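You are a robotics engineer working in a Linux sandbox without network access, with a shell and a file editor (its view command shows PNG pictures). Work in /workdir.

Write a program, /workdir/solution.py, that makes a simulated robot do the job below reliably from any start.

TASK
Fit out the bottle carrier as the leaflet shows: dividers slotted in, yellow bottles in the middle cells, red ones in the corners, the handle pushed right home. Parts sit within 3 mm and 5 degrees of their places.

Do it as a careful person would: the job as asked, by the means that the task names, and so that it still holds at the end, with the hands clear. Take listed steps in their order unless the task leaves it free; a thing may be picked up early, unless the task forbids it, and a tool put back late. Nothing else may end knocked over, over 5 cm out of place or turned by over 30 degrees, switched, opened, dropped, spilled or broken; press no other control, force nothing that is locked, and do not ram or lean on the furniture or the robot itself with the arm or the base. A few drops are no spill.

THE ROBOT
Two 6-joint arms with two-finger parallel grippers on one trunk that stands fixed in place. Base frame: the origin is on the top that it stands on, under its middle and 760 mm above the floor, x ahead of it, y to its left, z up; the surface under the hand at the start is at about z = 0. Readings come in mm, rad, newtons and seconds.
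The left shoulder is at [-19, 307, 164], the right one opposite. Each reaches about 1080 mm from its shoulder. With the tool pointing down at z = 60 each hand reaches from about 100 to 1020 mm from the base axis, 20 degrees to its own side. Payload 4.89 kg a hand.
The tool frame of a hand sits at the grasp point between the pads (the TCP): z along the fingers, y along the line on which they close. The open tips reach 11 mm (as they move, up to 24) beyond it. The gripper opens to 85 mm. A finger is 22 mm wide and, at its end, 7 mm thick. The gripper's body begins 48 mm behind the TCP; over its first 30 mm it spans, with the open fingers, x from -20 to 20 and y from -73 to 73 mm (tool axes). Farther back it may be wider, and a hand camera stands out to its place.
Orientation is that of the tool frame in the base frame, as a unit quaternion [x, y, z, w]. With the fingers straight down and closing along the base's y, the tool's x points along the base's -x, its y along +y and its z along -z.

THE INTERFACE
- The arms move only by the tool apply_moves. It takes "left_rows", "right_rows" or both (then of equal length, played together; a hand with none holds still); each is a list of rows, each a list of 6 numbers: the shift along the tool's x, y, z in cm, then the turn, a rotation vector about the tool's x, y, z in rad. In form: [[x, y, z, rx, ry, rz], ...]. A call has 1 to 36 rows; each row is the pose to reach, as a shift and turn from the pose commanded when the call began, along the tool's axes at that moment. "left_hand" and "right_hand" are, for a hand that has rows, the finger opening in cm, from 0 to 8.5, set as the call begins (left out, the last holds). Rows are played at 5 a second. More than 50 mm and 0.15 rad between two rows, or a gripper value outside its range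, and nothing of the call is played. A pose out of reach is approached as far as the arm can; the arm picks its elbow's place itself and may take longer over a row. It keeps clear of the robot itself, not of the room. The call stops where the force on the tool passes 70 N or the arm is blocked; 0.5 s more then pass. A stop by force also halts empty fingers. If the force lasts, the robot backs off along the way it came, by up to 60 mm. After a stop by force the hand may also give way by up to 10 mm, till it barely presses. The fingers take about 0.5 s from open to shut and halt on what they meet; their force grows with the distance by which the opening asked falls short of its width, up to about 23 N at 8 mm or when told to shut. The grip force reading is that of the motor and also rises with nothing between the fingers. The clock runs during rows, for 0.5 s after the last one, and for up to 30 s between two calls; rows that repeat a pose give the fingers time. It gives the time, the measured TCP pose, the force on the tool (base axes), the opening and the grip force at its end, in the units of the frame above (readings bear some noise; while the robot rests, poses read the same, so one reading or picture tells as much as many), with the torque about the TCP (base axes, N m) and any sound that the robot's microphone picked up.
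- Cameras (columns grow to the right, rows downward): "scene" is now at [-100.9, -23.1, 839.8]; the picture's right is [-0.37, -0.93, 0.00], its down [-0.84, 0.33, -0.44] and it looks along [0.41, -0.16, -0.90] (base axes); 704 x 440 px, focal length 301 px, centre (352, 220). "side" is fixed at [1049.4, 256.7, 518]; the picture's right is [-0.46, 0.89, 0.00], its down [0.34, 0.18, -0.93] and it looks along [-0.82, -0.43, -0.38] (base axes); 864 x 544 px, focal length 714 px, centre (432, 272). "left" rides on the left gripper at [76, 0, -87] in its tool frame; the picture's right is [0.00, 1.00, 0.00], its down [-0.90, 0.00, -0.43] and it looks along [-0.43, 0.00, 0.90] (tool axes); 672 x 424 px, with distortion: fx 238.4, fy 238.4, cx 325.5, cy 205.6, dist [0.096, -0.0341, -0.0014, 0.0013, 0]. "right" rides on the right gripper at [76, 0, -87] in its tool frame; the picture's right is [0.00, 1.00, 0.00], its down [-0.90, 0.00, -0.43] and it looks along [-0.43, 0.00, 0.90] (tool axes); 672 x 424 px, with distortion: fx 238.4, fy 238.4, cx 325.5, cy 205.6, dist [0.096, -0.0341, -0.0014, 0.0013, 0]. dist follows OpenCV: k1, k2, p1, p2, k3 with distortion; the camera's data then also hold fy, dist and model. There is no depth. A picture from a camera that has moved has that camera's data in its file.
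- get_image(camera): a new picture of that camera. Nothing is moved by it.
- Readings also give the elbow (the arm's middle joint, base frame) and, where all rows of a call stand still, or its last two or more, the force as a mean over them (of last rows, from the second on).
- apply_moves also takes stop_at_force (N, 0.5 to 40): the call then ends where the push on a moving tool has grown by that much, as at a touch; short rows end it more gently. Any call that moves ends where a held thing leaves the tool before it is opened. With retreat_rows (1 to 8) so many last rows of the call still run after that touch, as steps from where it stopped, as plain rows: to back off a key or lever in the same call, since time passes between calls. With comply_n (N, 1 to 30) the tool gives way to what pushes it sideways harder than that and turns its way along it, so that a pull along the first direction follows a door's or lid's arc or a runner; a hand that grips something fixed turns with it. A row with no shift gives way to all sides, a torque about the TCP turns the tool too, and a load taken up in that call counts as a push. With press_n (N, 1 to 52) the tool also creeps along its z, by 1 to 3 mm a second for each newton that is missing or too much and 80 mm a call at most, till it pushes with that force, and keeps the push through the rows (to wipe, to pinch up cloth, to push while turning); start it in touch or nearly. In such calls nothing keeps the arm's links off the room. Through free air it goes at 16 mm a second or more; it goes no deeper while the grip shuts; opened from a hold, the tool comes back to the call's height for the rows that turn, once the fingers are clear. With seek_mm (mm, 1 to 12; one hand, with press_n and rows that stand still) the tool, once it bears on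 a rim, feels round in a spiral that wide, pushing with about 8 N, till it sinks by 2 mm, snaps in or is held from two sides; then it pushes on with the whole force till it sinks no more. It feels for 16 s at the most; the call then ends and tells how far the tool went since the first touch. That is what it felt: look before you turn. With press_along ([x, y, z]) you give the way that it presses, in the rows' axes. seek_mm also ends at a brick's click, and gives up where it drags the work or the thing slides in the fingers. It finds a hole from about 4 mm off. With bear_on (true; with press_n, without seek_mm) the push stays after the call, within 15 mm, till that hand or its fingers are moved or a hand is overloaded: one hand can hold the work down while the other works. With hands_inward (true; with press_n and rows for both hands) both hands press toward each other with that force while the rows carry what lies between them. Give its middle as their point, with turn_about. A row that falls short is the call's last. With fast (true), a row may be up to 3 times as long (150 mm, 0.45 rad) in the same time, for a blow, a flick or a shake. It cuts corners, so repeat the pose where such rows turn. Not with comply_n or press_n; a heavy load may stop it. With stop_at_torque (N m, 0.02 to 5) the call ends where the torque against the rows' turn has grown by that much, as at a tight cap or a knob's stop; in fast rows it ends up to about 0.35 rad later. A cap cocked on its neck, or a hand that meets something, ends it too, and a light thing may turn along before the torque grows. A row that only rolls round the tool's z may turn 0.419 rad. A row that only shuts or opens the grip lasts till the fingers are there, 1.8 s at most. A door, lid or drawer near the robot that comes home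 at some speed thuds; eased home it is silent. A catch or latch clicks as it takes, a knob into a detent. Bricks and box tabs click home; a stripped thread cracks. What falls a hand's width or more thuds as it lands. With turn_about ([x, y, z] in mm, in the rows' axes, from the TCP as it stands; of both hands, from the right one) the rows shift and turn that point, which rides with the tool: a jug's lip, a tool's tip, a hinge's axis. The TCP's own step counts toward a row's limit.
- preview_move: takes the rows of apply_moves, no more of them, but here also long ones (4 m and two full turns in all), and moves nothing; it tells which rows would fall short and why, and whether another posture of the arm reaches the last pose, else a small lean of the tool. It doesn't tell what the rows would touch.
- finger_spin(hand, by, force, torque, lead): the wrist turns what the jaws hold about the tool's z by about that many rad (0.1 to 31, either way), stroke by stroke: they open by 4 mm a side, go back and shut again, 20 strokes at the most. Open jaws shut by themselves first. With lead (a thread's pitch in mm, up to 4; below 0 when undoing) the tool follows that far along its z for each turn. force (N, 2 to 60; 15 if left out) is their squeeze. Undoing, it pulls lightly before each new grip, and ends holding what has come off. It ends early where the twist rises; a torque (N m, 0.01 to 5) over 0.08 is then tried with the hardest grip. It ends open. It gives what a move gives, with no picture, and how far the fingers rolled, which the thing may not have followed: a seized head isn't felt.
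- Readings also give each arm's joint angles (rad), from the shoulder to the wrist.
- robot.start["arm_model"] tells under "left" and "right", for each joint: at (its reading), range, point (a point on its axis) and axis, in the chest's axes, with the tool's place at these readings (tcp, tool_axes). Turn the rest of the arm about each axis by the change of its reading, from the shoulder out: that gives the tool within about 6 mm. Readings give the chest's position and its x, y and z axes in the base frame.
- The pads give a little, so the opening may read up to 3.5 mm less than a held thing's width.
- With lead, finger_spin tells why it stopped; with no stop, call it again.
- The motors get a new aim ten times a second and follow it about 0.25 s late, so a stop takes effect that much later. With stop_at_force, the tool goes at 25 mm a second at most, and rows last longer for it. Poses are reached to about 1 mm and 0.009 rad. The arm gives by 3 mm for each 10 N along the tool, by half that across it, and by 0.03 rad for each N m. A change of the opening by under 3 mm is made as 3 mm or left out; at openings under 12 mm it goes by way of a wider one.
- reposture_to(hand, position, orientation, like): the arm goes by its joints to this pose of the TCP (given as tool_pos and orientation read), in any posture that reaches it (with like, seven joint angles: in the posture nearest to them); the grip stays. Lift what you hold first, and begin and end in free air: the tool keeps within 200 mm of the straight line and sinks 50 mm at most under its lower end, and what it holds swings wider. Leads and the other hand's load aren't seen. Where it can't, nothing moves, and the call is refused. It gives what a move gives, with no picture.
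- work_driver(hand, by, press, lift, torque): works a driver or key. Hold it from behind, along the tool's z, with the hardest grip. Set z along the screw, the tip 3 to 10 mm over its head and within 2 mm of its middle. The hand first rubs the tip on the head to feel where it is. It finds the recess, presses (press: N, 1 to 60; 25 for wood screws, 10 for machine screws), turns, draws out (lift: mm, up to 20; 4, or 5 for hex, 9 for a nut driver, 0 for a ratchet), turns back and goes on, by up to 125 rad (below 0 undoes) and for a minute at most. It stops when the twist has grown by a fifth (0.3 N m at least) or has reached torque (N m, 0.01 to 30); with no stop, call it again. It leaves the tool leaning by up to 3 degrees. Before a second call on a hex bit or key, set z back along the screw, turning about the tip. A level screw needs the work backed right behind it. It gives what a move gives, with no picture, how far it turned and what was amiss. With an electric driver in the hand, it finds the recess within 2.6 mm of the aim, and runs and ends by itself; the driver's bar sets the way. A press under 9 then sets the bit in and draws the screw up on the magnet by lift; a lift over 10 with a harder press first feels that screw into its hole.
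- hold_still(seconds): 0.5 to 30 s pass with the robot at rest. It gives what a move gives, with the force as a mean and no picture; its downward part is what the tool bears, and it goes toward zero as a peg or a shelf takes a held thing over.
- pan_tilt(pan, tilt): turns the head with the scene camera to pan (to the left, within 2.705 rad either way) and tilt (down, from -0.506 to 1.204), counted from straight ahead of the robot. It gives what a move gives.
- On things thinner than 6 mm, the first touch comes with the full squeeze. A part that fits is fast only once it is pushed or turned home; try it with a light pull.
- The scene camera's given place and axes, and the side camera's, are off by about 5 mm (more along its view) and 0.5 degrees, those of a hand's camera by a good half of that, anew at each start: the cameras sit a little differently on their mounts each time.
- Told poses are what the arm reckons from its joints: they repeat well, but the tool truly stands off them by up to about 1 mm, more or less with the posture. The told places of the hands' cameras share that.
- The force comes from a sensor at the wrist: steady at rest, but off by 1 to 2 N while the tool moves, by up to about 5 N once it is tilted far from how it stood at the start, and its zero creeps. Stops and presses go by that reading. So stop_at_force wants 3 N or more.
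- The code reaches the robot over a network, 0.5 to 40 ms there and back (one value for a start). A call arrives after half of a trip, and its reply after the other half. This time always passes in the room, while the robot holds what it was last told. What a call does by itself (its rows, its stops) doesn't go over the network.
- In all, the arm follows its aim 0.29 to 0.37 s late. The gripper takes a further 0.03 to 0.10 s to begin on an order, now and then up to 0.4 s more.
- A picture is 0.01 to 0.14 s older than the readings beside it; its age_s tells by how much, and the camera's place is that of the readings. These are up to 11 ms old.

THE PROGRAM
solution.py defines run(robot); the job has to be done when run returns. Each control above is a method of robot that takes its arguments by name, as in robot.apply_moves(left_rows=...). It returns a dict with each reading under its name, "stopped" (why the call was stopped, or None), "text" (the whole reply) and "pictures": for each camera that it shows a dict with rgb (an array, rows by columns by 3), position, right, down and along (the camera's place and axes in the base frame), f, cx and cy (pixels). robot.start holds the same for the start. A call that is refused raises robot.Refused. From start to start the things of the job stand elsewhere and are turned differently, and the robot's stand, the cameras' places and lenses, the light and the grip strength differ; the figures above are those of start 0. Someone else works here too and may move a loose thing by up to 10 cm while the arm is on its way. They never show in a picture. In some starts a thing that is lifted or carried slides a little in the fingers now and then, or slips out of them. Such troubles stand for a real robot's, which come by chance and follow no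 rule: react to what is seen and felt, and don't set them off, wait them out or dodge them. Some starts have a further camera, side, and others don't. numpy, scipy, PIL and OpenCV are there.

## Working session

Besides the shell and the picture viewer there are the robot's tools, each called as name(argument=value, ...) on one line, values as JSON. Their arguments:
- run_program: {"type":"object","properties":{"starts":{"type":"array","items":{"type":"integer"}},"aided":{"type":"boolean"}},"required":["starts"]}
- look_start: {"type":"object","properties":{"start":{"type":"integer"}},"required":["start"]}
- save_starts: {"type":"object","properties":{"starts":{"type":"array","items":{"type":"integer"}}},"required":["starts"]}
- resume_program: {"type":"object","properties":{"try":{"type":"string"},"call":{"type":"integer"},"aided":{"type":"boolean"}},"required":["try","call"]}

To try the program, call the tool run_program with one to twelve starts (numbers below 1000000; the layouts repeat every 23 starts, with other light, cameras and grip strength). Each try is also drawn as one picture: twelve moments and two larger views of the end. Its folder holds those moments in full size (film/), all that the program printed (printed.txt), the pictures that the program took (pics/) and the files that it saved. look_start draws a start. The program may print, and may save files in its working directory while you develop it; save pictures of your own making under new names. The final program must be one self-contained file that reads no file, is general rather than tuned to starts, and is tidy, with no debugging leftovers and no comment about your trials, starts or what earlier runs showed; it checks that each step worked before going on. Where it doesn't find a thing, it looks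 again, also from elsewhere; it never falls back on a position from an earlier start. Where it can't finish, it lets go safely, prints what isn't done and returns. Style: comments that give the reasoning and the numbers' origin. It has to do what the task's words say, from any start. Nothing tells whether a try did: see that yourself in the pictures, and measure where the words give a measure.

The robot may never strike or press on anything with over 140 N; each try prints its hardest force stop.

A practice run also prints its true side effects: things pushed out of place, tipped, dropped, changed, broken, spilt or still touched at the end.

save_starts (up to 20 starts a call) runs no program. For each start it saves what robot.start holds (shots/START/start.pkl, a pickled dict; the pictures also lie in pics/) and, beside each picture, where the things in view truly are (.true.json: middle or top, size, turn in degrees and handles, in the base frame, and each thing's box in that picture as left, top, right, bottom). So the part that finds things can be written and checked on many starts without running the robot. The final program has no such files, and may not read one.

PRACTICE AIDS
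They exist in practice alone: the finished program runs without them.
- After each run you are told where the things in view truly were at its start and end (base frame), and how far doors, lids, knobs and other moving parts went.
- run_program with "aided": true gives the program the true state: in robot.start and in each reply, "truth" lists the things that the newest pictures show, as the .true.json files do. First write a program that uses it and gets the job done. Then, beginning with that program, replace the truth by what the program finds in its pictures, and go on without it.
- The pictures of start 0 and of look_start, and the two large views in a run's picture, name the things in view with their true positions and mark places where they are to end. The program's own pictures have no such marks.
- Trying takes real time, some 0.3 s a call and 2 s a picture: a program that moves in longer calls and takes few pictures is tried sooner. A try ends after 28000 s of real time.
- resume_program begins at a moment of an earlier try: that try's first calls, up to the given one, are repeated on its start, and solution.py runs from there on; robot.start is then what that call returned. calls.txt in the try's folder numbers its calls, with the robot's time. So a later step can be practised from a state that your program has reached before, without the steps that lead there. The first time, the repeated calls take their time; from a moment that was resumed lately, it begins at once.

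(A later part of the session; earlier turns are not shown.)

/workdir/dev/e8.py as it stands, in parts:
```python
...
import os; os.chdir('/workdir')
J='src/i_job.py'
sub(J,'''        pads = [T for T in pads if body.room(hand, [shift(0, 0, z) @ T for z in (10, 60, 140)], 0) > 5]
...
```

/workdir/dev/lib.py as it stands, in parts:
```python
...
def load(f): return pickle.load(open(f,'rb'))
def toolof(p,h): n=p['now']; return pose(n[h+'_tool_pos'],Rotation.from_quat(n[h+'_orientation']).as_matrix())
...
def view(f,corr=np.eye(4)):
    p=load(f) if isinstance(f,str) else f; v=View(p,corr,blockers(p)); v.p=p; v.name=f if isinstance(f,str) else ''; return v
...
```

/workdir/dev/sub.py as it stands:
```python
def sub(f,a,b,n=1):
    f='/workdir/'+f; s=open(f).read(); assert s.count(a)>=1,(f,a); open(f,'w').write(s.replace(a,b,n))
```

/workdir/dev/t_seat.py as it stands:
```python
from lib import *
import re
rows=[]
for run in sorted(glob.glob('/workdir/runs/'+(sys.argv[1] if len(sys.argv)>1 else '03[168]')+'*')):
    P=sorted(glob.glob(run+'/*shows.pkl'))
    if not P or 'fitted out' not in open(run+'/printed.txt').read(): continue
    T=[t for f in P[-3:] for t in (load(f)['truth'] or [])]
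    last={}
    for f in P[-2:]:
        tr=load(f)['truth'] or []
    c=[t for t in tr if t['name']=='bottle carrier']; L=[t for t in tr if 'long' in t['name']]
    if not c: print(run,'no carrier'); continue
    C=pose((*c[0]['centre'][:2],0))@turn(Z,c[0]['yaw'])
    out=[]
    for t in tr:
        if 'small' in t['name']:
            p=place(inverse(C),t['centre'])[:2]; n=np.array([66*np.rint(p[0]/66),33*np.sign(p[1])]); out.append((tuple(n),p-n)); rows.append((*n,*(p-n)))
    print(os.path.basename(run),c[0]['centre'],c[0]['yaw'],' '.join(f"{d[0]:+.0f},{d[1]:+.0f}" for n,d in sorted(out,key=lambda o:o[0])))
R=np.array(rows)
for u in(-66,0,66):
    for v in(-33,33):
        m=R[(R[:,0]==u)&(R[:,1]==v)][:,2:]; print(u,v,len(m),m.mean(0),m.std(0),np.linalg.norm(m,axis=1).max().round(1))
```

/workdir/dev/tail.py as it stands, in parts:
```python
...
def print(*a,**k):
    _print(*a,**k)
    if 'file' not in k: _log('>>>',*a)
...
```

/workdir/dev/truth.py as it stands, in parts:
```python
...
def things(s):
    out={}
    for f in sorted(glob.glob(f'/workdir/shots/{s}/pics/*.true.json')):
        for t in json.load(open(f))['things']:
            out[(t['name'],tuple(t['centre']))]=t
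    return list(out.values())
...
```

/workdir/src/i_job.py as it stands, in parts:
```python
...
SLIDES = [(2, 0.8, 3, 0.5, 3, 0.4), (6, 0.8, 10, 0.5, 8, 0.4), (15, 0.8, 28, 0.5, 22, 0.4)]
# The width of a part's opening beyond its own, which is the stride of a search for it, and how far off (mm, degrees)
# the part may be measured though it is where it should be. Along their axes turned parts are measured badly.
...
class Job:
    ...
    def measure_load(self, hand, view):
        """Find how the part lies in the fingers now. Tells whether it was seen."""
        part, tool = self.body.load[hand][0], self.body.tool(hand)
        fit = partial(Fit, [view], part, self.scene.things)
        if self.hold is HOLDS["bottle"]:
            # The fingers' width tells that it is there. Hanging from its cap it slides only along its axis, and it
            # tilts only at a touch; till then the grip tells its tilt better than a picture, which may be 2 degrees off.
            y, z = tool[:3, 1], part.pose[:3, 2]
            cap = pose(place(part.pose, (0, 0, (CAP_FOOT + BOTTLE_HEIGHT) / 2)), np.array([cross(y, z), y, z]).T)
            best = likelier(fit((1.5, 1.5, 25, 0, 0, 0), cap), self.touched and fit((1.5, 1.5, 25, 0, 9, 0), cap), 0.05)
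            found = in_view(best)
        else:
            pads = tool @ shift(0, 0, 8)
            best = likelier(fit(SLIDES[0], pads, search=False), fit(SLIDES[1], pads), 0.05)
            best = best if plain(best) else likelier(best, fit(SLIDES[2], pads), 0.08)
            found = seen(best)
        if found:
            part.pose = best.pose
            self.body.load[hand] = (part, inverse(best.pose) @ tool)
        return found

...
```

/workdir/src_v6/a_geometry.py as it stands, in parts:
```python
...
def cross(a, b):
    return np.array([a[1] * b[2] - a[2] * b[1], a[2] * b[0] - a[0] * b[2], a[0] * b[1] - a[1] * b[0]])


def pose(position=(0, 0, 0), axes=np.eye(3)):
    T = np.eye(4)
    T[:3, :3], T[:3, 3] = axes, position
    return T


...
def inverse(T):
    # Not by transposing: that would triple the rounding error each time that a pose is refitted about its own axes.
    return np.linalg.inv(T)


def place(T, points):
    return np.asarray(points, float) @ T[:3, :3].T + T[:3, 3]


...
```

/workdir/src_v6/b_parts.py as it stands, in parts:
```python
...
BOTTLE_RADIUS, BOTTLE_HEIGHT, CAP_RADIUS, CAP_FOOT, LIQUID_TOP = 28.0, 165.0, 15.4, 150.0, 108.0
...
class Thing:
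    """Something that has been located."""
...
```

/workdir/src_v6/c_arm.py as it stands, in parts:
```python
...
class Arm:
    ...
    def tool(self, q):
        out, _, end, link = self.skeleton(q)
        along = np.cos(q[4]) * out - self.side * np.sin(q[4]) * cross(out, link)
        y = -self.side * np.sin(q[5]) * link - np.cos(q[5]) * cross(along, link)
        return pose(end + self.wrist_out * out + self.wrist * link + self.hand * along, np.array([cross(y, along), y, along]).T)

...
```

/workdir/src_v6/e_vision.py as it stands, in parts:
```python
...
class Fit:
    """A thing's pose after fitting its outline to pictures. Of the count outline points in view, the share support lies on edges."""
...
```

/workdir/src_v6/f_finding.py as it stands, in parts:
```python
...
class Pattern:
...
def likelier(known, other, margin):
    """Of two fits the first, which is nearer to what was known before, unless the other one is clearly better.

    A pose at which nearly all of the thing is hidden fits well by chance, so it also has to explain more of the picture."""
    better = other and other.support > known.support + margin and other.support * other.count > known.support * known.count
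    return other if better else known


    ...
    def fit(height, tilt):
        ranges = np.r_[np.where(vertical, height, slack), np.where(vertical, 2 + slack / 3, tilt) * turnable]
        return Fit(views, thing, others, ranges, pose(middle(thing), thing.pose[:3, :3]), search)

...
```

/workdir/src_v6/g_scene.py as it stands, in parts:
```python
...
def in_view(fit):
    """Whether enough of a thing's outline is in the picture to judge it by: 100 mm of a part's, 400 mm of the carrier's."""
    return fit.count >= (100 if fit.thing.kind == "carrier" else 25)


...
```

```bash
cd /workdir/dev; python t_mk.py | head -1; cat > t_b5.py <<'E'
from lib import *
rows=load('bh.pkl'); out=[]
rows=[r for k,r in enumerate(rows) if r['t']['tilt']<=1 and (abs(r['e'][2])>3.5 or r['lean']>5 or k%3==0)]
for r in rows:
    p=load(r['f']); v=view(p,p['mount']); things=[Thing(k,T,c) for k,T,c,s in p['things']]
    i,G=p['load'][r['h']]; part=things[i]; tool=toolof(p,r['h']); B=part.pose=tool@inverse(r['G0'])
    y,z=tool[:3,1],B[:3,2]; ax=np.array([cross(y,z),y,z]).T; cap=pose(place(B,(0,0,157.5)),ax)
    res={}
    for nm,rg,kw in(('near',(1.5,1.5,3,0,0,0),{'search':False}),('nears',(1.5,1.5,4,0,0,0),{}),('lat25',(1.5,1.5,25,0,0,0),{})):
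        f=Fit([v],part,things,rg,cap,**kw); e=ax.T@(place(f.pose,(0,0,82.5))-r['t']['centre'])
        res[nm]=(f.support,f.count,e,f.numbers)
    out.append((r,res))
pickle.dump(out,open('bh3.pkl','wb')); print(len(out))
E
python t_b5.py; cat > t_b6.py <<'E'
from lib import *
out=load('bh3.pkl')
for base in('near','nears'):
  for m in(-1,0.0,0.03,0.06,0.1,0.15):
    pick=[x['lat25'] if m<0 or x['lat25'][0]>x[base][0]+m and x['lat25'][0]*x['lat25'][1]>x[base][0]*x[base][1] else x[base] for r,x in out]
    E=np.array([p[2] for p in pick]); print(base,m,'ez>4',(E[:,2]>4).sum(),'ez<-4',(E[:,2]<-4).sum(),'ez>7',(abs(E[:,2])>7).sum(),'sd',E.std(0))
for r,x in out:
    if abs(x['lat25'][2][2])>4 or abs(r['e'][2])>6: print(r['f'][14:],r['n'],round(r['lean']),r['c'],r['e'][2].round(1),*[f"| {nm} {x[nm][0]:.2f} n{x[nm][1]} {x[nm][2][2]:.1f}" for nm in x])
E
python t_b6.py
```

```text
898 Counter({0: 517, 20: 295, 10: 74, 30: 12}) Counter({0: 729, 1: 147, 2: 4, 3: 4, 5: 4, 6: 4, 4: 3, 7: 1, 8: 1, 21: 1})
554
near -1 ez>4 2 ez<-4 3 ez>7 1 sd [0.7  0.66 1.37]
near 0.0 ez>4 9 ez<-4 2 ez>7 0 sd [0.7  0.65 1.25]
near 0.03 ez>4 11 ez<-4 2 ez>7 0 sd [0.71 0.65 1.23]
near 0.06 ez>4 18 ez<-4 2 ez>7 0 sd [0.7  0.64 1.35]
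near 0.1 ez>4 25 ez<-4 1 ez>7 0 sd [0.71 0.62 1.47]
near 0.15 ez>4 30 ez<-4 1 ez>7 2 sd [0.71 0.61 1.85]
nears -1 ez>4 2 ez<-4 3 ez>7 1 sd [0.7  0.66 1.37]
nears 0.0 ez>4 5 ez<-4 2 ez>7 0 sd [0.71 0.66 1.21]
nears 0.03 ez>4 5 ez<-4 1 ez>7 0 sd [0.71 0.66 1.18]
nears 0.06 ez>4 4 ez<-4 0 ez>7 0 sd [0.72 0.66 1.16]
nears 0.1 ez>4 5 ez<-4 0 ez>7 1 sd [0.71 0.66 1.22]
nears 0.15 ez>4 13 ez<-4 0 ez>7 4 sd [0.72 0.65 1.73]
031_start73/033_sight.pkl 1 30 yellow 0.5 | near 0.54 n56 -1.1 | nears 0.56 n56 -1.7 | lat25 0.60 n57 -4.4
031_start88/041_sight.pkl 2 0 yellow -5.3 | near 0.72 n145 5.3 | nears 0.71 n144 5.2 | lat25 0.72 n144 5.2
038_start114/045_sight.pkl 0 0 red -22.9 | near 0.42 n153 22.5 | nears 0.43 n148 20.7 | lat25 0.72 n153 -0.9
038_start114/046_sight.pkl 1 0 red -22.4 | near 0.42 n153 21.9 | nears 0.42 n147 20.7 | lat25 0.68 n154 0.1
038_start114/047_sight.pkl 2 0 red -22.0 | near 0.40 n153 21.4 | nears 0.39 n147 19.6 | lat25 0.69 n155 0.4
038_start114/048_sight.pkl 3 0 red -21.9 | near 0.46 n153 21.3 | nears 0.48 n146 19.7 | lat25 0.77 n144 -0.5
038_start114/062_sight.pkl 3 20 red 0.7 | near 0.35 n64 -0.2 | nears 0.66 n67 -3.4 | lat25 0.67 n66 -4.8
038_start44/031_sight.pkl 0 20 yellow -9.8 | near 0.49 n79 9.2 | nears 0.59 n79 7.9 | lat25 0.66 n82 -1.0
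038_start44/032_sight.pkl 1 20 yellow -10.0 | near 0.36 n79 9.7 | nears 0.43 n81 8.6 | lat25 0.59 n84 -0.7
038_start44/033_sight.pkl 2 20 yellow -9.6 | near 0.39 n74 9.0 | nears 0.55 n77 10.2 | lat25 0.67 n78 -1.2
042_start102/035_sight.pkl 3 20 yellow -11.5 | near 0.27 n74 11.4 | nears 0.28 n73 11.5 | lat25 0.51 n81 -1.5
042_start102/036_sight.pkl 4 20 yellow -11.9 | near 0.28 n73 12.3 | nears 0.32 n77 12.4 | lat25 0.50 n82 -2.8
042_start102/037_sight.pkl 5 20 yellow -11.8 | near 0.30 n74 11.6 | nears 0.29 n77 11.4 | lat25 0.44 n81 -0.9
042_start102/038_sight.pkl 6 20 yellow -11.9 | near 0.27 n73 12.5 | nears 0.29 n73 12.3 | lat25 0.54 n83 -3.1
042_start102/039_sight.pkl 7 20 yellow -12.0 | near 0.27 n77 12.0 | nears 0.26 n75 12.5 | lat25 0.48 n83 -1.3
042_start102/040_set_down.pkl 8 20 yellow -12.6 | near 0.39 n72 12.6 | nears 0.36 n76 12.4 | lat25 0.56 n78 -1.9
042_start102/041_set_down.pkl 9 20 yellow -12.5 | near 0.38 n73 12.4 | nears 0.37 n72 12.7 | lat25 0.59 n77 -1.9
042_start102/110_sight.pkl 1 0 yellow 0.2 | near 0.54 n151 -0.2 | nears 0.54 n150 2.9 | lat25 0.58 n149 4.5
042_start104/072_sight.pkl 0 10 red -9.2 | near 0.48 n112 8.2 | nears 0.51 n115 6.3 | lat25 0.68 n118 -1.3
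042_start104/073_sight.pkl 1 10 red -8.9 | near 0.49 n109 8.7 | nears 0.54 n107 6.0 | lat25 0.65 n110 -1.1
042_start104/074_sight.pkl 2 10 red -9.0 | near 0.46 n105 8.7 | nears 0.51 n104 6.3 | lat25 0.64 n106 -1.4
042_start104/075_sight.pkl 3 10 red -9.0 | near 0.39 n98 9.2 | nears 0.57 n96 5.5 | lat25 0.68 n98 -1.6
042_start109/055_sight.pkl 0 20 yellow -10.0 | near 0.41 n75 10.1 | nears 0.45 n79 7.9 | lat25 0.57 n81 -0.9
042_start109/056_sight.pkl 1 20 yellow -9.9 | near 0.47 n76 9.4 | nears 0.46 n76 9.2 | lat25 0.66 n87 -2.0
042_start109/057_sight.pkl 2 20 yellow -10.1 | near 0.48 n75 10.1 | nears 0.45 n75 10.1 | lat25 0.65 n87 -1.7
043_start112/039_sight.pkl 0 20 yellow -20.3 | near 0.46 n74 19.8 | nears 0.46 n75 19.1 | lat25 0.69 n85 0.3
043_start112/040_sight.pkl 1 20 yellow -20.0 | near 0.42 n74 20.1 | nears 0.44 n75 20.2 | lat25 0.57 n85 -0.9
043_start112/041_sight.pkl 2 20 yellow -20.0 | near 0.46 n75 19.9 | nears 0.41 n79 19.4 | lat25 0.65 n87 -1.0
043_start118/066_sight.pkl 0 20 red -6.7 | near 0.52 n73 6.2 | nears 0.54 n75 4.9 | lat25 0.67 n77 -0.4
043_start118/067_sight.pkl 1 20 red -6.5 | near 0.62 n72 6.3 | nears 0.62 n74 2.9 | lat25 0.75 n74 -0.7
043_start118/068_sight.pkl 2 20 red -7.1 | near 0.58 n73 7.3 | nears 0.60 n72 6.1 | lat25 0.76 n73 0.2
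043_start118/069_sight.pkl 3 20 red -6.1 | near 0.66 n68 5.0 | nears 0.65 n70 4.7 | lat25 0.78 n75 -0.4
043_start119/034_sight.pkl 2 30 yellow 0.4 | near 0.66 n61 -0.9 | nears 0.66 n61 -1.0 | lat25 0.65 n65 -16.9
```

```bash
cd /workdir/dev; python - <<'E'
from sub import sub
sub('src/i_job.py','''            # The fingers' width tells that it is there. Hanging from its cap it slides only along its axis, and it
            # tilts only at a touch; till then the grip tells its tilt better than a picture, which may be 2 degrees off.
            y, z = tool[:3, 1], part.pose[:3, 2]
            cap = pose(place(part.pose, (0, 0, (CAP_FOOT + BOTTLE_HEIGHT) / 2)), np.array([cross(y, z), y, z]).T)
            best = likelier(fit((1.5, 1.5, 25, 0, 0, 0), cap), self.touched and fit((1.5, 1.5, 25, 0, 9, 0), cap), 0.05)
            found = in_view(best)
''','''            y, z = tool[:3, 1], part.pose[:3, 2]
            cap = pose(place(part.pose, (0, 0, (CAP_FOOT + BOTTLE_HEIGHT) / 2)), np.array([cross(y, z), y, z]).T)
            best = likelier(fit(HANGS[0], cap), fit(HANGS[1], cap), 0.06)
            best = likelier(best, fit(HANGS[2], cap), 0.05) if self.touched else best
            found = in_view(best)       # its edges are faint from above, but the fingers' width vouches for it
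''')
sub('src/i_job.py','''# The width of a part's opening beyond''','''# The same for a bottle, about its cap. Hanging from that it slides only along its axis, and it tilts only at a touch.
# Till then the grip tells its tilt better than a picture, which may be 2 degrees off.
HANGS = [(1.5, 1.5, 4, 0, 0, 0), (1.5, 1.5, 25, 0, 0, 0), (1.5, 1.5, 25, 0, 9, 0)]
# The width of a part's opening beyond''')
E
python fakerun.py 3 | cut -c1-250; python build.py tail
```

```text
3 t 563 calls 154 cpu 13 lL10/12 sL9/30 sL9/30 bR10/20 bR12/0 bR12/0 bR12/0 bR9/20 bR10/20 hR3/8 hR12/0 The carrier is fitted out. | 
1998 lines
```

run_program(starts=[120,122,123,124,125,126,127,128,129,131,132,133], aided=true)

```text
start 120: the program ran to its end; ended at 674 s after 251 calls; force stops 0; side effects: none; picture: runs/044_start120/film.png
truly, at the start (base frame, mm): long divider middle [390.0, 170.0, 52.0], turned -89.0 degrees; short divider middle [267.0, 178.0, 60.0], turned 1.0 degrees; short divider middle [269.0, 88.0, 60.0], turned 1.0 degrees; carrier handle middle [164.0, 165.0, 31.0], turned -179.0 degrees; small red bottle middle [304.0, -402.0, 97.0], turned -111.0 degrees; small yellow bottle middle [283.0, -504.0, 97.0], turned 83.0 degrees; small red bottle middle [238.0, -340.0, 97.0], turned -157.0 degrees; small red bottle middle [203.0, -504.0, 97.0], turned 113.0 degrees; small yellow bottle middle [198.0, -294.0, 97.0], turned -78.0 degrees; small red bottle middle [210.0, -395.0, 97.0], turned -77.0 degrees; bottle board middle [257.0, -399.0, 7.0], turned -94.0 degrees; bottle carrier middle [225.0, -117.0, 110.0], turned -90.0 degrees; glass middle [607.0, 120.0, 45.0], turned 164.0 degrees; water carafe middle [610.0, 228.0, 105.0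], turned 180.0 degrees; divider board middle [285.0, 168.0, 19.0], turned -89.0 degrees; bottle carrier leaflet middle [550.0, -452.0, 133.0], turned -90.0 degrees
truly, at the end (base frame, mm): long divider middle [225.0, -116.0, 46.0], turned -90.0 degrees; short divider middle [225.0, -83.0, 54.0], turned 0.0 degrees; short divider middle [225.0, -148.0, 54.0], turned 0.0 degrees; carrier handle middle [225.0, -118.0, 199.0], turned 180.0 degrees; small red bottle middle [192.0, -182.0, 91.0], turned -66.0 degrees; small yellow bottle middle [257.0, -116.0, 91.0], turned 158.0 degrees; small red bottle middle [258.0, -181.0, 91.0], turned -112.0 degrees; small red bottle middle [258.0, -49.0, 91.0], turned 98.0 degrees; small yellow bottle middle [191.0, -116.0, 91.0], turned -53.0 degrees; small red bottle middle [193.0, -50.0, 91.0], turned 163.0 degrees
The carrier is fitted out.

start 122: the program ran to its end; ended at 675 s after 258 calls; force stops 0; side effects: none; picture: runs/044_start122/film.png
truly, at the start (base frame, mm): long divider middle [391.0, 151.0, 52.0], turned -90.0 degrees; short divider middle [268.0, 162.0, 60.0], turned 0.0 degrees; short divider middle [267.0, 72.0, 60.0], turned 0.0 degrees; carrier handle middle [164.0, 151.0, 31.0], turned 180.0 degrees; small red bottle middle [319.0, -408.0, 97.0], turned -107.0 degrees; small yellow bottle middle [319.0, -496.0, 97.0], turned -90.0 degrees; small red bottle middle [309.0, -291.0, 97.0], turned 170.0 degrees; small red bottle middle [225.0, -497.0, 97.0], turned -107.0 degrees; small yellow bottle middle [224.0, -321.0, 97.0], turned -90.0 degrees; small red bottle middle [225.0, -409.0, 97.0], turned -73.0 degrees; bottle carrier middle [225.0, -117.0,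 110.0], turned -90.0 degrees; bottle carrier leaflet middle [551.0, -459.0, 133.0], turned -91.0 degrees; glass middle [600.0, 77.0, 45.0], turned 179.0 degrees; divider board middle [286.0, 152.0, 19.0], turned -90.0 degrees; bottle board middle [272.0, -408.0, 7.0], turned -90.0 degrees; water carafe middle [610.0, 228.0, 105.0], turned 180.0 degrees
truly, at the end (base frame, mm): long divider middle [225.0, -115.0, 46.0], turned -90.0 degrees; short divider middle [226.0, -149.0, 54.0], turned 0.0 degrees; short divider middle [225.0, -83.0, 54.0], turned 0.0 degrees; carrier handle middle [225.0, -118.0, 200.0], turned -180.0 degrees; small red bottle middle [193.0, -180.0, 91.0], turned -61.0 degrees; small yellow bottle middle [192.0, -115.0, 91.0], turned -18.0 degrees; small red bottle middle [259.0, -181.0, 91.0], turned -160.0 degrees; small red bottle middle [258.0, -51.0, 91.0], turned -93.0 degrees; small yellow bottle middle [258.0, -116.0, 91.0], turned -44.0 degrees; small red bottle middle [193.0, -50.0, 91.0], turned -147.0 degrees
The carrier is fitted out.

start 123: the program ran to its end; ended at 681 s after 252 calls; force stops 0; side effects: none; picture: runs/044_start123/film.png
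truly, at the start (base frame, mm): long divider middle [390.0, 268.0, 52.0], turned -91.0 degrees; short divider middle [267.0, 280.0, 60.0], turned -1.0 degrees; short divider middle [266.0, 190.0, 60.0], turned -1.0 degrees; carrier handle middle [164.0, 270.0, 31.0], turned 179.0 degrees; small red bottle middle [309.0, -303.0, 97.0], turned -105.0 degrees; small yellow bottle middle [311.0, -392.0, 97.0], turned -89.0 degrees; small red bottle middle [286.0, -207.0, 97.0], turned -170.0 degrees; small red bottle middle [197.0, -394.0, 97.0], turned 160.0 degrees; small yellow bottle middle [213.0, -218.0, 97.0], turned -89.0 degrees; small red bottle middle [215.0, -306.0, 97.0], turned -72.0 degrees; glass middle [556.0, 220.0, 45.0], turned 163.0 degrees; water carafe middle [610.0, 328.0, 105.0], turned 180.0 degrees; bottle carrier leaflet middle [551.0, -374.0, 133.0], turned -92.0 degrees; divider board middle [285.0, 269.0, 19.0], turned -91.0 degrees; bottle board middle [262.0, -305.0, 7.0], turned -89.0 degrees; apple middle [592.0, 504.0, 37.0], turned -179.0 degrees
truly, at the end (base frame, mm): long divider middle [225.0, -15.0, 46.0], turned -90.0 degrees; short divider middle [225.0, -48.0, 54.0], turned 0.0 degrees; short divider middle [225.0, 18.0, 54.0], turned 0.0 degrees; carrier handle middle [226.0, -18.0, 199.0], turned -180.0 degrees; small red bottle middle [193.0, -81.0, 91.0], turned -60.0 degrees; small yellow bottle middle [192.0, -14.0, 91.0], turned -28.0 degrees; small red bottle middle [258.0, -81.0, 91.0], turned -154.0 degrees; small red bottle middle [257.0, 51.0, 91.0], turned 56.0 degrees; small yellow bottle middle [257.0, -14.0, 91.0], turned -73.0 degrees; small red bottle middle [192.0, 52.0, 91.0], turned -9.0 degrees
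The carrier is fitted out.

start 124: the program ran to its end; ended at 679 s after 261 calls; force stops 0; side effects: none; picture: runs/044_start124/film.png
truly, at the start (base frame, mm): long divider middle [410.0, 253.0, 52.0], turned -90.0 degrees; short divider middle [287.0, 263.0, 60.0], turned 0.0 degrees; short divider middle [287.0, 173.0, 60.0], turned 0.0 degrees; carrier handle middle [183.0, 252.0, 31.0], turned 180.0 degrees; small red bottle middle [317.0, -287.0, 97.0], turned -107.0 degrees; small yellow bottle middle [317.0, -375.0, 97.0], turned -90.0 degrees; small red bottle middle [317.0, -199.0, 97.0], turned -73.0 degrees; small red bottle middle [223.0, -375.0, 97.0], turned -107.0 degrees; small yellow bottle middle [223.0, -199.0, 97.0], turned -90.0 degrees; small red bottle middle [223.0, -287.0, 97.0], turned -73.0 degrees; water carafe middle [610.0, 328.0, 105.0], turned 180.0 degrees; glass middle [558.0, 212.0, 45.0], turned 167.0 degrees; bottle carrier leaflet middle [549.0, -383.0, 133.0], turned -91.0 degrees; bottle board middle [270.0, -287.0, 7.0], turned -90.0 degrees; divider board middle [305.0, 253.0, 19.0], turned -90.0 degrees; apple middle [592.0, 504.0, 37.0], turned -179.0 degrees
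truly, at the end (base frame, mm): long divider middle [225.0, -17.0, 46.0], turned -90.0 degrees; short divider middle [225.0, -49.0, 54.0], turned 0.0 degrees; short divider middle [225.0, 16.0, 54.0], turned 0.0 degrees; carrier handle middle [225.0, -19.0, 199.0], turned -180.0 degrees; small red bottle middle [258.0, -82.0, 91.0], turned -77.0 degrees; small yellow bottle middle [192.0, -16.0, 91.0], turned -30.0 degrees; small red bottle middle [192.0, -83.0, 91.0], turned -59.0 degrees; small red bottle middle [258.0, 47.0, 91.0], turned 177.0 degrees; small yellow bottle middle [259.0, -16.0, 91.0], turned -78.0 degrees; small red bottle middle [192.0, 49.0, 91.0], turned -28.0 degrees
The carrier is fitted out.

start 125: the program ran to its end; ended at 684 s after 252 calls; force stops 0; side effects: none; picture: runs/044_start125/film.png
truly, at the start (base frame, mm): long divider middle [375.0, 175.0, 52.0], turned -88.0 degrees; short divider middle [252.0, 181.0, 60.0], turned 2.0 degrees; short divider middle [254.0, 91.0, 60.0], turned 2.0 degrees; carrier handle middle [148.0, 167.0, 31.0], turned -178.0 degrees; small red bottle middle [317.0, -387.0, 97.0], turned -107.0 degrees; small yellow bottle middle [317.0, -475.0, 97.0], turned -90.0 degrees; small red bottle middle [317.0, -300.0, 97.0], turned -74.0 degrees; small red bottle middle [223.0, -475.0, 97.0], turned -107.0 degrees; small yellow bottle middle [223.0, -299.0, 97.0], turned -90.0 degrees; small red bottle middle [223.0, -387.0, 97.0], turned -73.0 degrees; glass middle [592.0, 77.0, 45.0], turned -169.0 degrees; water carafe middle [610.0, 228.0, 105.0], turned 180.0 degrees; bottle board middle [270.0, -387.0, 7.0], turned -90.0 degrees; bottle carrier leaflet middle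 [556.0, -490.0, 133.0], turned -91.0 degrees; bottle carrier middle [225.0, -117.0, 110.0], turned -90.0 degrees
truly, at the end (base frame, mm): long divider middle [226.0, -115.0, 46.0], turned -89.0 degrees; short divider middle [225.0, -82.0, 54.0], turned 1.0 degrees; short divider middle [226.0, -148.0, 54.0], turned 1.0 degrees; carrier handle middle [226.0, -118.0, 199.0], turned -179.0 degrees; small red bottle middle [194.0, -181.0, 91.0], turned -61.0 degrees; small yellow bottle middle [192.0, -117.0, 91.0], turned -29.0 degrees; small red bottle middle [259.0, -181.0, 91.0], turned -43.0 degrees; small red bottle middle [192.0, -50.0, 91.0], turned 164.0 degrees; small yellow bottle middle [259.0, -113.0, 91.0], turned -58.0 degrees; small red bottle middle [258.0, -50.0, 91.0], turned -117.0 degrees
The carrier is fitted out.

start 126: the program ran to its end; ended at 654 s after 251 calls; force stops 0; side effects: none; picture: runs/044_start126/film.png
truly, at the start (base frame, mm): long divider middle [387.0, 267.0, 52.0], turned -88.0 degrees; short divider middle [263.0, 273.0, 60.0], turned 2.0 degrees; short divider middle [266.0, 183.0, 60.0], turned 2.0 degrees; carrier handle middle [160.0, 258.0, 31.0], turned -178.0 degrees; small red bottle middle [312.0, -304.0, 97.0], turned -104.0 degrees; small yellow bottle middle [309.0, -394.0, 97.0], turned -91.0 degrees; small red bottle middle [313.0, -218.0, 97.0], turned -74.0 degrees; small red bottle middle [215.0, -392.0, 97.0], turned -108.0 degrees; small yellow bottle middle [219.0, -216.0, 97.0], turned -91.0 degrees; small red bottle middle [217.0, -304.0, 97.0], turned -74.0 degrees; bottle carrier leaflet middle [545.0, -389.0, 133.0], turned -92.0 degrees; glass middle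 [568.0, 191.0, 45.0], turned 155.0 degrees; water carafe middle [610.0, 328.0, 105.0], turned 180.0 degrees; bottle carrier middle [225.0, -17.0, 110.0], turned -90.0 degrees; bottle board middle [264.0, -305.0, 7.0], turned -91.0 degrees
truly, at the end (base frame, mm): long divider middle [225.0, -15.0, 46.0], turned -90.0 degrees; short divider middle [225.0, 18.0, 54.0], turned 1.0 degrees; short divider middle [225.0, -48.0, 54.0], turned 0.0 degrees; carrier handle middle [225.0, -18.0, 200.0], turned -180.0 degrees; small red bottle middle [258.0, -81.0, 91.0], turned -60.0 degrees; small yellow bottle middle [192.0, -15.0, 91.0], turned -31.0 degrees; small red bottle middle [192.0, -82.0, 91.0], turned -59.0 degrees; small red bottle middle [256.0, 49.0, 91.0], turned 177.0 degrees; small yellow bottle middle [258.0, -17.0, 91.0], turned -76.0 degrees; small red bottle middle [191.0, 49.0, 91.0], turned -13.0 degrees
The carrier is fitted out.

start 127: the program ran to its end; ended at 666 s after 252 calls; force stops 0; side effects: none; picture: runs/044_start127/film.png
truly, at the start (base frame, mm): long divider middle [390.0, 248.0, 52.0], turned -92.0 degrees; short divider middle [267.0, 262.0, 60.0], turned -2.0 degrees; short divider middle [265.0, 172.0, 60.0], turned -2.0 degrees; carrier handle middle [163.0, 254.0, 31.0], turned 178.0 degrees; small red bottle middle [317.0, -287.0, 97.0], turned -107.0 degrees; small yellow bottle middle [317.0, -375.0, 97.0], turned -90.0 degrees; small red bottle middle [317.0, -199.0, 97.0], turned -73.0 degrees; small red bottle middle [223.0, -375.0, 97.0], turned -107.0 degrees; small yellow bottle middle [223.0, -199.0, 97.0], turned -90.0 degrees; small red bottle middle [223.0, -287.0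, 97.0], turned -73.0 degrees; glass middle [606.0, 222.0, 45.0], turned 173.0 degrees; water carafe middle [610.0, 328.0, 105.0], turned 180.0 degrees; bottle carrier leaflet middle [546.0, -378.0, 133.0], turned -92.0 degrees; apple middle [592.0, 504.0, 37.0], turned -179.0 degrees; fruit bowl middle [555.0, 503.0, 36.0], turned 180.0 degrees; bottle board middle [270.0, -287.0, 7.0], turned -90.0 degrees
truly, at the end (base frame, mm): long divider middle [225.0, -16.0, 46.0], turned -90.0 degrees; short divider middle [225.0, -49.0, 54.0], turned 0.0 degrees; short divider middle [225.0, 17.0, 54.0], turned 0.0 degrees; carrier handle middle [225.0, -19.0, 199.0], turned 180.0 degrees; small red bottle middle [191.0, -81.0, 91.0], turned -77.0 degrees; small yellow bottle middle [190.0, -16.0, 91.0], turned -30.0 degrees; small red bottle middle [257.0, -82.0, 91.0], turned -58.0 degrees; small red bottle middle [193.0, 50.0, 91.0], turned 163.0 degrees; small yellow bottle middle [257.0, -16.0, 91.0], turned -75.0 degrees; small red bottle middle [258.0, 49.0, 91.0], turned -28.0 degrees
The carrier is fitted out.

start 128: the program ran to its end; ended at 675 s after 251 calls; force stops 0; side effects: none; picture: runs/044_start128/film.png
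truly, at the start (base frame, mm): long divider middle [389.0, 157.0, 52.0], turned -91.0 degrees; short divider middle [267.0, 169.0, 60.0], turned -1.0 degrees; short divider middle [265.0, 79.0, 60.0], turned -1.0 degrees; carrier handle middle [163.0, 160.0, 31.0], turned 179.0 degrees; small red bottle middle [314.0, -401.0, 97.0], turned -104.0 degrees; small yellow bottle middle [344.0, -498.0, 97.0], turned -45.0 degrees; small red bottle middle [326.0, -294.0, 97.0], turned -93.0 degrees; small red bottle middle [224.0, -495.0, 97.0], turned -104.0 degrees; small yellow bottle middle [215.0, -319.0, 97.0], turned -87.0 degrees; small red bottle middle [220.0, -407.0, 97.0], turned -70.0 degrees; glass middle [599.0, 85.0, 45.0], turned 149.0 degrees; bottle board middle [267.0, -404.0, 7.0], turned -87.0 degrees; bottle carrier leaflet middle [550.0, -411.0, 133.0], turned -89.0 degrees; water carafe middle [610.0, 228.0, 105.0], turned 180.0 degrees; bottle carrier middle [225.0, -117.0, 110.0], turned -90.0 degrees
truly, at the end (base frame, mm): long divider middle [225.0, -117.0, 46.0], turned -90.0 degrees; short divider middle [225.0, -150.0, 54.0], turned 0.0 degrees; short divider middle [225.0, -84.0, 54.0], turned 0.0 degrees; carrier handle middle [224.0, -119.0, 199.0], turned 180.0 degrees; small red bottle middle [258.0, -182.0, 91.0], turned -59.0 degrees; small yellow bottle middle [192.0, -116.0, 91.0], turned 15.0 degrees; small red bottle middle [191.0, -183.0, 91.0], turned -78.0 degrees; small red bottle middle [192.0, -52.0, 91.0], turned 166.0 degrees; small yellow bottle middle [257.0, -116.0, 91.0], turned -42.0 degrees; small red bottle middle [257.0, -52.0, 91.0], turned -130.0 degrees
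The carrier is fitted out.

start 129: the program ran to its end; ended at 677 s after 258 calls; force stops 0; side effects: none; picture: runs/044_start129/film.png
truly, at the start (base frame, mm): long divider middle [388.0, 242.0, 52.0], turned -92.0 degrees; short divider middle [266.0, 255.0, 60.0], turned -2.0 degrees; short divider middle [263.0, 165.0, 60.0], turned -2.0 degrees; carrier handle middle [162.0, 247.0, 31.0], turned 178.0 degrees; small red bottle middle [317.0, -287.0, 97.0], turned -107.0 degrees; small yellow bottle middle [290.0, -371.0, 97.0], turned -5.0 degrees; small red bottle middle [317.0, -199.0, 97.0], turned -73.0 degrees; small red bottle middle [216.0, -407.0, 97.0], turned -93.0 degrees; small yellow bottle middle [223.0, -199.0, 97.0], turned -90.0 degrees; small red bottle middle [223.0, -287.0, 97.0], turned -73.0 degrees; glass middle [558.0, 168.0, 45.0], turned 151.0 degrees; bottle carrier leaflet middle [549.0, -364.0, 133.0], turned -92.0 degrees; water carafe middle [610.0, 328.0, 105.0], turned 180.0 degrees; divider board middle [283.0, 245.0, 19.0], turned -92.0 degrees; bottle carrier middle [225.0, -17.0, 110.0], turned -90.0 degrees; bottle board middle [270.0, -287.0, 7.0], turned -90.0 degrees
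truly, at the end (base frame, mm): long divider middle [226.0, -16.0, 46.0], turned -90.0 degrees; short divider middle [227.0, -48.0, 54.0], turned 0.0 degrees; short divider middle [226.0, 17.0, 54.0], turned 0.0 degrees; carrier handle middle [226.0, -18.0, 200.0], turned -180.0 degrees; small red bottle middle [259.0, -80.0, 91.0], turned -77.0 degrees; small yellow bottle middle [193.0, -15.0, 91.0], turned 55.0 degrees; small red bottle middle [193.0, -82.0, 91.0], turned -58.0 degrees; small red bottle middle [260.0, 51.0, 91.0], turned -168.0 degrees; small yellow bottle middle [259.0, -16.0, 91.0], turned -75.0 degrees; small red bottle middle [193.0, 52.0, 91.0], turned -28.0 degrees
The carrier is fitted out.

start 131: the program ran to its end; ended at 654 s after 251 calls; force stops 0; side effects: none; picture: runs/044_start131/film.png
truly, at the start (base frame, mm): long divider middle [384.0, 194.0, 52.0], turned -89.0 degrees; short divider middle [261.0, 201.0, 60.0], turned 1.0 degrees; short divider middle [263.0, 111.0, 60.0], turned 1.0 degrees; carrier handle middle [157.0, 187.0, 31.0], turned -179.0 degrees; small red bottle middle [317.0, -337.0, 97.0], turned -107.0 degrees; small yellow bottle middle [317.0, -425.0, 97.0], turned -90.0 degrees; small red bottle middle [317.0, -249.0, 97.0], turned -71.0 degrees; small red bottle middle [222.0, -425.0, 97.0], turned -106.0 degrees; small yellow bottle middle [223.0, -249.0, 97.0], turned -90.0 degrees; small red bottle middle [223.0, -337.0, 97.0], turned -73.0 degrees; glass middle [603.0, 142.0, 45.0], turned 171.0 degrees; water carafe middle [610.0, 278.0, 105.0], turned 180.0 degrees; bottle carrier middle [225.0, -67.0, 110.0], turned -90.0 degrees; bottle board middle [270.0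, -337.0, 7.0], turned -90.0 degrees; bottle carrier leaflet middle [548.0, -396.0, 133.0], turned -88.0 degrees
truly, at the end (base frame, mm): long divider middle [225.0, -66.0, 46.0], turned -90.0 degrees; short divider middle [225.0, -33.0, 54.0], turned 1.0 degrees; short divider middle [225.0, -99.0, 54.0], turned 0.0 degrees; carrier handle middle [225.0, -69.0, 199.0], turned -180.0 degrees; small red bottle middle [260.0, -131.0, 91.0], turned -62.0 degrees; small yellow bottle middle [192.0, -67.0, 91.0], turned -30.0 degrees; small red bottle middle [192.0, -133.0, 91.0], turned -55.0 degrees; small red bottle middle [257.0, -1.0, 91.0], turned -152.0 degrees; small yellow bottle middle [258.0, -66.0, 91.0], turned -75.0 degrees; small red bottle middle [191.0, 0.0, 91.0], turned -13.0 degrees
The carrier is fitted out.

start 132: the program ran to its end; ended at 746 s after 282 calls; force stops 0; side effects: none; picture: runs/044_start132/film.png
truly, at the start (base frame, mm): long divider middle [388.0, 161.0, 52.0], turned -93.0 degrees; short divider middle [266.0, 177.0, 60.0], turned -3.0 degrees; short divider middle [262.0, 87.0, 60.0], turned -3.0 degrees; carrier handle middle [162.0, 170.0, 31.0], turned 177.0 degrees; small red bottle middle [319.0, -402.0, 97.0], turned -104.0 degrees; small yellow bottle middle [323.0, -490.0, 97.0], turned -87.0 degrees; small red bottle middle [302.0, -310.0, 97.0], turned -86.0 degrees; small red bottle middle [229.0, -495.0, 97.0], turned -104.0 degrees; small yellow bottle middle [221.0, -319.0, 97.0], turned -87.0 degrees; small red bottle middle [225.0, -407.0, 97.0], turned -70.0 degrees; glass middle [572.0, 88.0, 45.0], turned -174.0 degrees; bottle board middle [272.0, -404.0, 7.0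], turned -87.0 degrees; bottle carrier leaflet middle [550.0, -422.0, 133.0], turned -91.0 degrees; water carafe middle [610.0, 228.0, 105.0], turned 180.0 degrees; bottle carrier middle [225.0, -117.0, 110.0], turned -90.0 degrees; divider board middle [284.0, 166.0, 19.0], turned -93.0 degrees
truly, at the end (base frame, mm): long divider middle [225.0, -115.0, 46.0], turned -90.0 degrees; short divider middle [225.0, -148.0, 54.0], turned 0.0 degrees; short divider middle [225.0, -82.0, 54.0], turned 0.0 degrees; carrier handle middle [224.0, -118.0, 199.0], turned -180.0 degrees; small red bottle middle [191.0, -182.0, 91.0], turned -55.0 degrees; small yellow bottle middle [192.0, -115.0, 91.0], turned -27.0 degrees; small red bottle middle [258.0, -181.0, 91.0], turned -61.0 degrees; small red bottle middle [190.0, -48.0, 91.0], turned -179.0 degrees; small yellow bottle middle [258.0, -115.0, 91.0], turned -42.0 degrees; small red bottle middle [258.0, -48.0, 91.0], turned -128.0 degrees
The red bottle: it slipped from the fingers. Looking again.
The carrier is fitted out.

start 133: the program ran to its end; ended at 675 s after 261 calls; force stops 0; side effects: none; picture: runs/044_start133/film.png
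truly, at the start (base frame, mm): long divider middle [398.0, 238.0, 52.0], turned -93.0 degrees; short divider middle [275.0, 253.0, 60.0], turned -3.0 degrees; short divider middle [271.0, 163.0, 60.0], turned -3.0 degrees; carrier handle middle [171.0, 247.0, 31.0], turned 177.0 degrees; small red bottle middle [316.0, -292.0, 97.0], turned -106.0 degrees; small yellow bottle middle [316.0, -380.0, 97.0], turned -90.0 degrees; small red bottle middle [298.0, -198.0, 97.0], turned -95.0 degrees; small red bottle middle [222.0, -381.0, 97.0], turned -107.0 degrees; small yellow bottle middle [221.0, -205.0, 97.0], turned -90.0 degrees; small red bottle middle [222.0, -293.0, 97.0], turned -73.0 degrees; bottle carrier leaflet middle [555.0, -374.0, 133.0], turned -89.0 degrees; bottle board middle [269.0, -292.0, 7.0], turned -90.0 degrees; glass middle [581.0, 210.0, 45.0], turned -178.0 degrees; bottle carrier middle [225.0, -17.0, 110.0], turned -90.0 degrees; water carafe middle [610.0, 328.0, 105.0], turned -180.0 degrees
truly, at the end (base frame, mm): long divider middle [226.0, -16.0, 46.0], turned -90.0 degrees; short divider middle [226.0, -49.0, 54.0], turned 0.0 degrees; short divider middle [226.0, 17.0, 54.0], turned 0.0 degrees; carrier handle middle [225.0, -19.0, 200.0], turned -180.0 degrees; small red bottle middle [192.0, -82.0, 91.0], turned -77.0 degrees; small yellow bottle middle [193.0, -15.0, 91.0], turned -30.0 degrees; small red bottle middle [259.0, -82.0, 91.0], turned -80.0 degrees; small red bottle middle [192.0, 50.0, 91.0], turned 163.0 degrees; small yellow bottle middle [258.0, -16.0, 91.0], turned -75.0 degrees; small red bottle middle [259.0, 50.0, 91.0], turned -28.0 degrees
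The carrier is fitted out.
```

```bash
cd /workdir/dev; python t_seat.py 044; for r in ../runs/04[34]_*; do echo $r $(grep -c "TOUCH" $r/log.txt) $(grep "leg<advance" $r/log.txt | grep -c "f20.0") $(grep -ci "leant\|lean on" $r/log.txt) $(grep -o "cpu [0-9]*" $r/log.txt | tail -1); done; grep -h "left the tool" ../runs/0[34]*/log.txt | cut -c1-150 | awk '{print $1,$2,$5,$6,$7,$14,$15}' | head -60
```

```text
044_start120 [225.0, -116.0, 110.0] -90.0 +0,+1 -1,+0 +0,-1 +0,-1 -0,+0 -1,+0
044_start122 [225.0, -115.0, 110.0] -90.0 +1,+1 +2,+0 +0,+0 +1,+0 -1,+1 +0,+1
044_start123 [225.0, -15.0, 110.0] -90.0 -1,+0 +0,-1 -1,+0 -1,-1 +0,+1 +0,+0
044_start124 [225.0, -17.0, 110.0] -90.0 +0,+0 +2,+0 -1,+0 -1,+1 +0,+0 -1,+0
044_start125 [226.0, -115.0, 110.0] -89.0 +0,+0 +2,+0 +1,-1 -1,+0 -1,-0 +1,-1
044_start126 [225.0, -15.0, 110.0] -90.0 +2,-1 +2,-2 -0,+0 +2,+0 +1,+0 +0,+0
044_start127 [225.0, -16.0, 110.0] -90.0 +0,+1 +1,+0 -0,-2 +0,-1 -1,-1 +0,-1
044_start128 [225.0, -117.0, 110.0] -90.0 +1,+0 +1,-1 -1,+0 -1,-1 -0,-1 -1,+0
044_start129 [226.0, -16.0, 110.0] -90.0 -2,+0 -1,+1 -1,+0 +0,+0 +0,+0 -2,+0
044_start131 [225.0, -66.0, 110.0] -90.0 +0,-1 +1,-1 +1,+0 +0,+0 +1,+0 -1,+2
044_start132 [225.0, -115.0, 110.0] -90.0 -1,-2 -1,+0 +0,+0 +0,+0 +1,-1 +0,+0
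044_start133 [225.0, -16.0, 110.0] -90.0 +0,+0 +0,+1 -1,+1 +0,+0 +0,+0 +0,+1
-66 -33 12 [ 0.03 -0.07] [1.01 0.86] 2.2
-66 33 12 [ 0.63 -0.24] [1.14 0.83] 2.8
0 -33 12 [-0.22 -0.25] [0.79 0.72] 2.0
0 33 12 [-0.12 -0.25] [0.91 0.6 ] 2.0
66 -33 12 [ 0.04 -0.1 ] [0.67 0.64] 1.4
66 33 12 [-0.45  0.15] [0.7  0.82] 2.2
../runs/043_start102 13 1 0 cpu 53
../runs/043_start110 14 1 0 cpu 44
../runs/043_start112 14 0 0 cpu 51
../runs/043_start115 15 2 0 cpu 41
../runs/043_start116 15 2 0 cpu 42
../runs/043_start117 13 0 0 cpu 45
../runs/043_start118 14 1 0 cpu 47
../runs/043_start119 14 2 0 cpu 43
../runs/044_start120 13 0 0 cpu 48
../runs/044_start122 15 2 2 cpu 47
../runs/044_start123 13 0 0 cpu 43
../runs/044_start124 15 3 0 cpu 42
../runs/044_start125 13 0 0 cpu 56
../runs/044_start126 13 0 0 cpu 43
../runs/044_start127 13 0 0 cpu 42
../runs/044_start128 14 0 0 cpu 47
../runs/044_start129 15 2 0 cpu 47
../runs/044_start131 13 0 0 cpu 44
../runs/044_start132 14 2 0 cpu 57
../runs/044_start133 16 3 0 cpu 45
l t253.0 p[364.4, 107.4, 152.1] w0.0 travel<carry<arrive
l t154.3 p[366.7, 132.5, 151.0] w0.0 travel<carry<arrive
r t301.3 p[310.5, -391.7, 215.0] w0.0 take<_step
l t166.6 p[401.8, -55.1, 171.1] w0.0 travel<carry<arrive
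r t358.6 p[365.8, -109.5, 117.0] w0.0 travel<carry<set_down
l t548.6 p[393.7, 11.6, 151.0] w0.0 take<_step
r t505.7 p[222.7, -336.8, 216.3] w0.0 take<_step
r t577.1 p[299.1, -217.3, 129.2] w0.0 take<_step
l t720.4 p[429.8, -126.5, 150.6] w0.0 travel<carry<arrive
r t225.6 p[411.1, -56.9, 177.0] w0.0 travel<carry<arrive
l t583.1 p[466.9, -18.5, 131.1] w0.0 travel<carry<set_down
r t330.6 p[218.4, -217.1, 221.4] w0.0 take<_step
l t158.6 p[300.9, 260.4, 260.6] w0.0 travel<carry<arrive
l t97.0 p[359.3, -51.7, 128.3] w0.0 travel<carry<arrive
r t461.4 p[324.9, -489.5, 226.8] w0.0 take<_step
r t399.5 p[318.1, -409.8, 227.7] w0.0 take<_step
l t85.3 p[384.9, 146.9, 127.5] w0.0 take<_step
r t453.8 p[302.6, -308.3, 227.4] w0.0 take<_step
```

```bash
cd /workdir/dev; grep -n -i "leant\|lean on" ../runs/044_start122/log.txt | cut -c1-400; for r in ../runs/04[34]_*; do awk -v r=$(basename $r) '/=== STEP/{s=$3 $4 $5 $6} /leg<advance/&&/f20.0/{print r, NR, s}' $r/log.txt; done
```

```text
582:  r t616.1 n8 f6 p[230.2, -398.0, 216.4] F[5.3, -3.4, 0.7] M[0.24, 0.09, -0.34] w15.6 leg<advance<_step the right upper arm leant on something, up to 5 N
588:  r t619.0 n7 f6 p[228.4, -362.5, 215.9] F[1.3, -1.8, 0.3] M[0.28, 0.14, -0.08] w15.6 leg<advance<_step the right upper arm leant on something, up to 4 N
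043_start102 83 ('long',None)[0.0,0.0,
043_start110 152 ('short',None)[33.0,0.0,
043_start115 152 ('short',None)[33.0,0.0,
043_start115 159 ('short',None)[33.0,0.0,
043_start116 203 ('short',None)[-33.0,0.0,
043_start116 210 ('short',None)[-33.0,0.0,
043_start118 95 ('long',None)[0.0,0.0,
043_start119 262 ('bottle','yellow')[0.0,-33.0,
043_start119 268 ('bottle','yellow')[0.0,-33.0,
044_start122 154 ('short',None)[33.0,0.0,
044_start122 161 ('short',None)[33.0,0.0,
044_start124 580 ('handle',None)[-118.0,0.0,
044_start124 599 ('handle',None)[-118.0,0.0,
044_start124 606 ('handle',None)[-118.0,0.0,
044_start129 152 ('short',None)[33.0,0.0,
044_start129 215 ('short',None)[-33.0,0.0,
044_start132 152 ('short',None)[33.0,0.0,
044_start132 159 ('short',None)[33.0,0.0,
044_start133 152 ('short',None)[33.0,0.0,
044_start133 159 ('short',None)[33.0,0.0,
044_start133 222 ('short',None)[-33.0,0.0,
```

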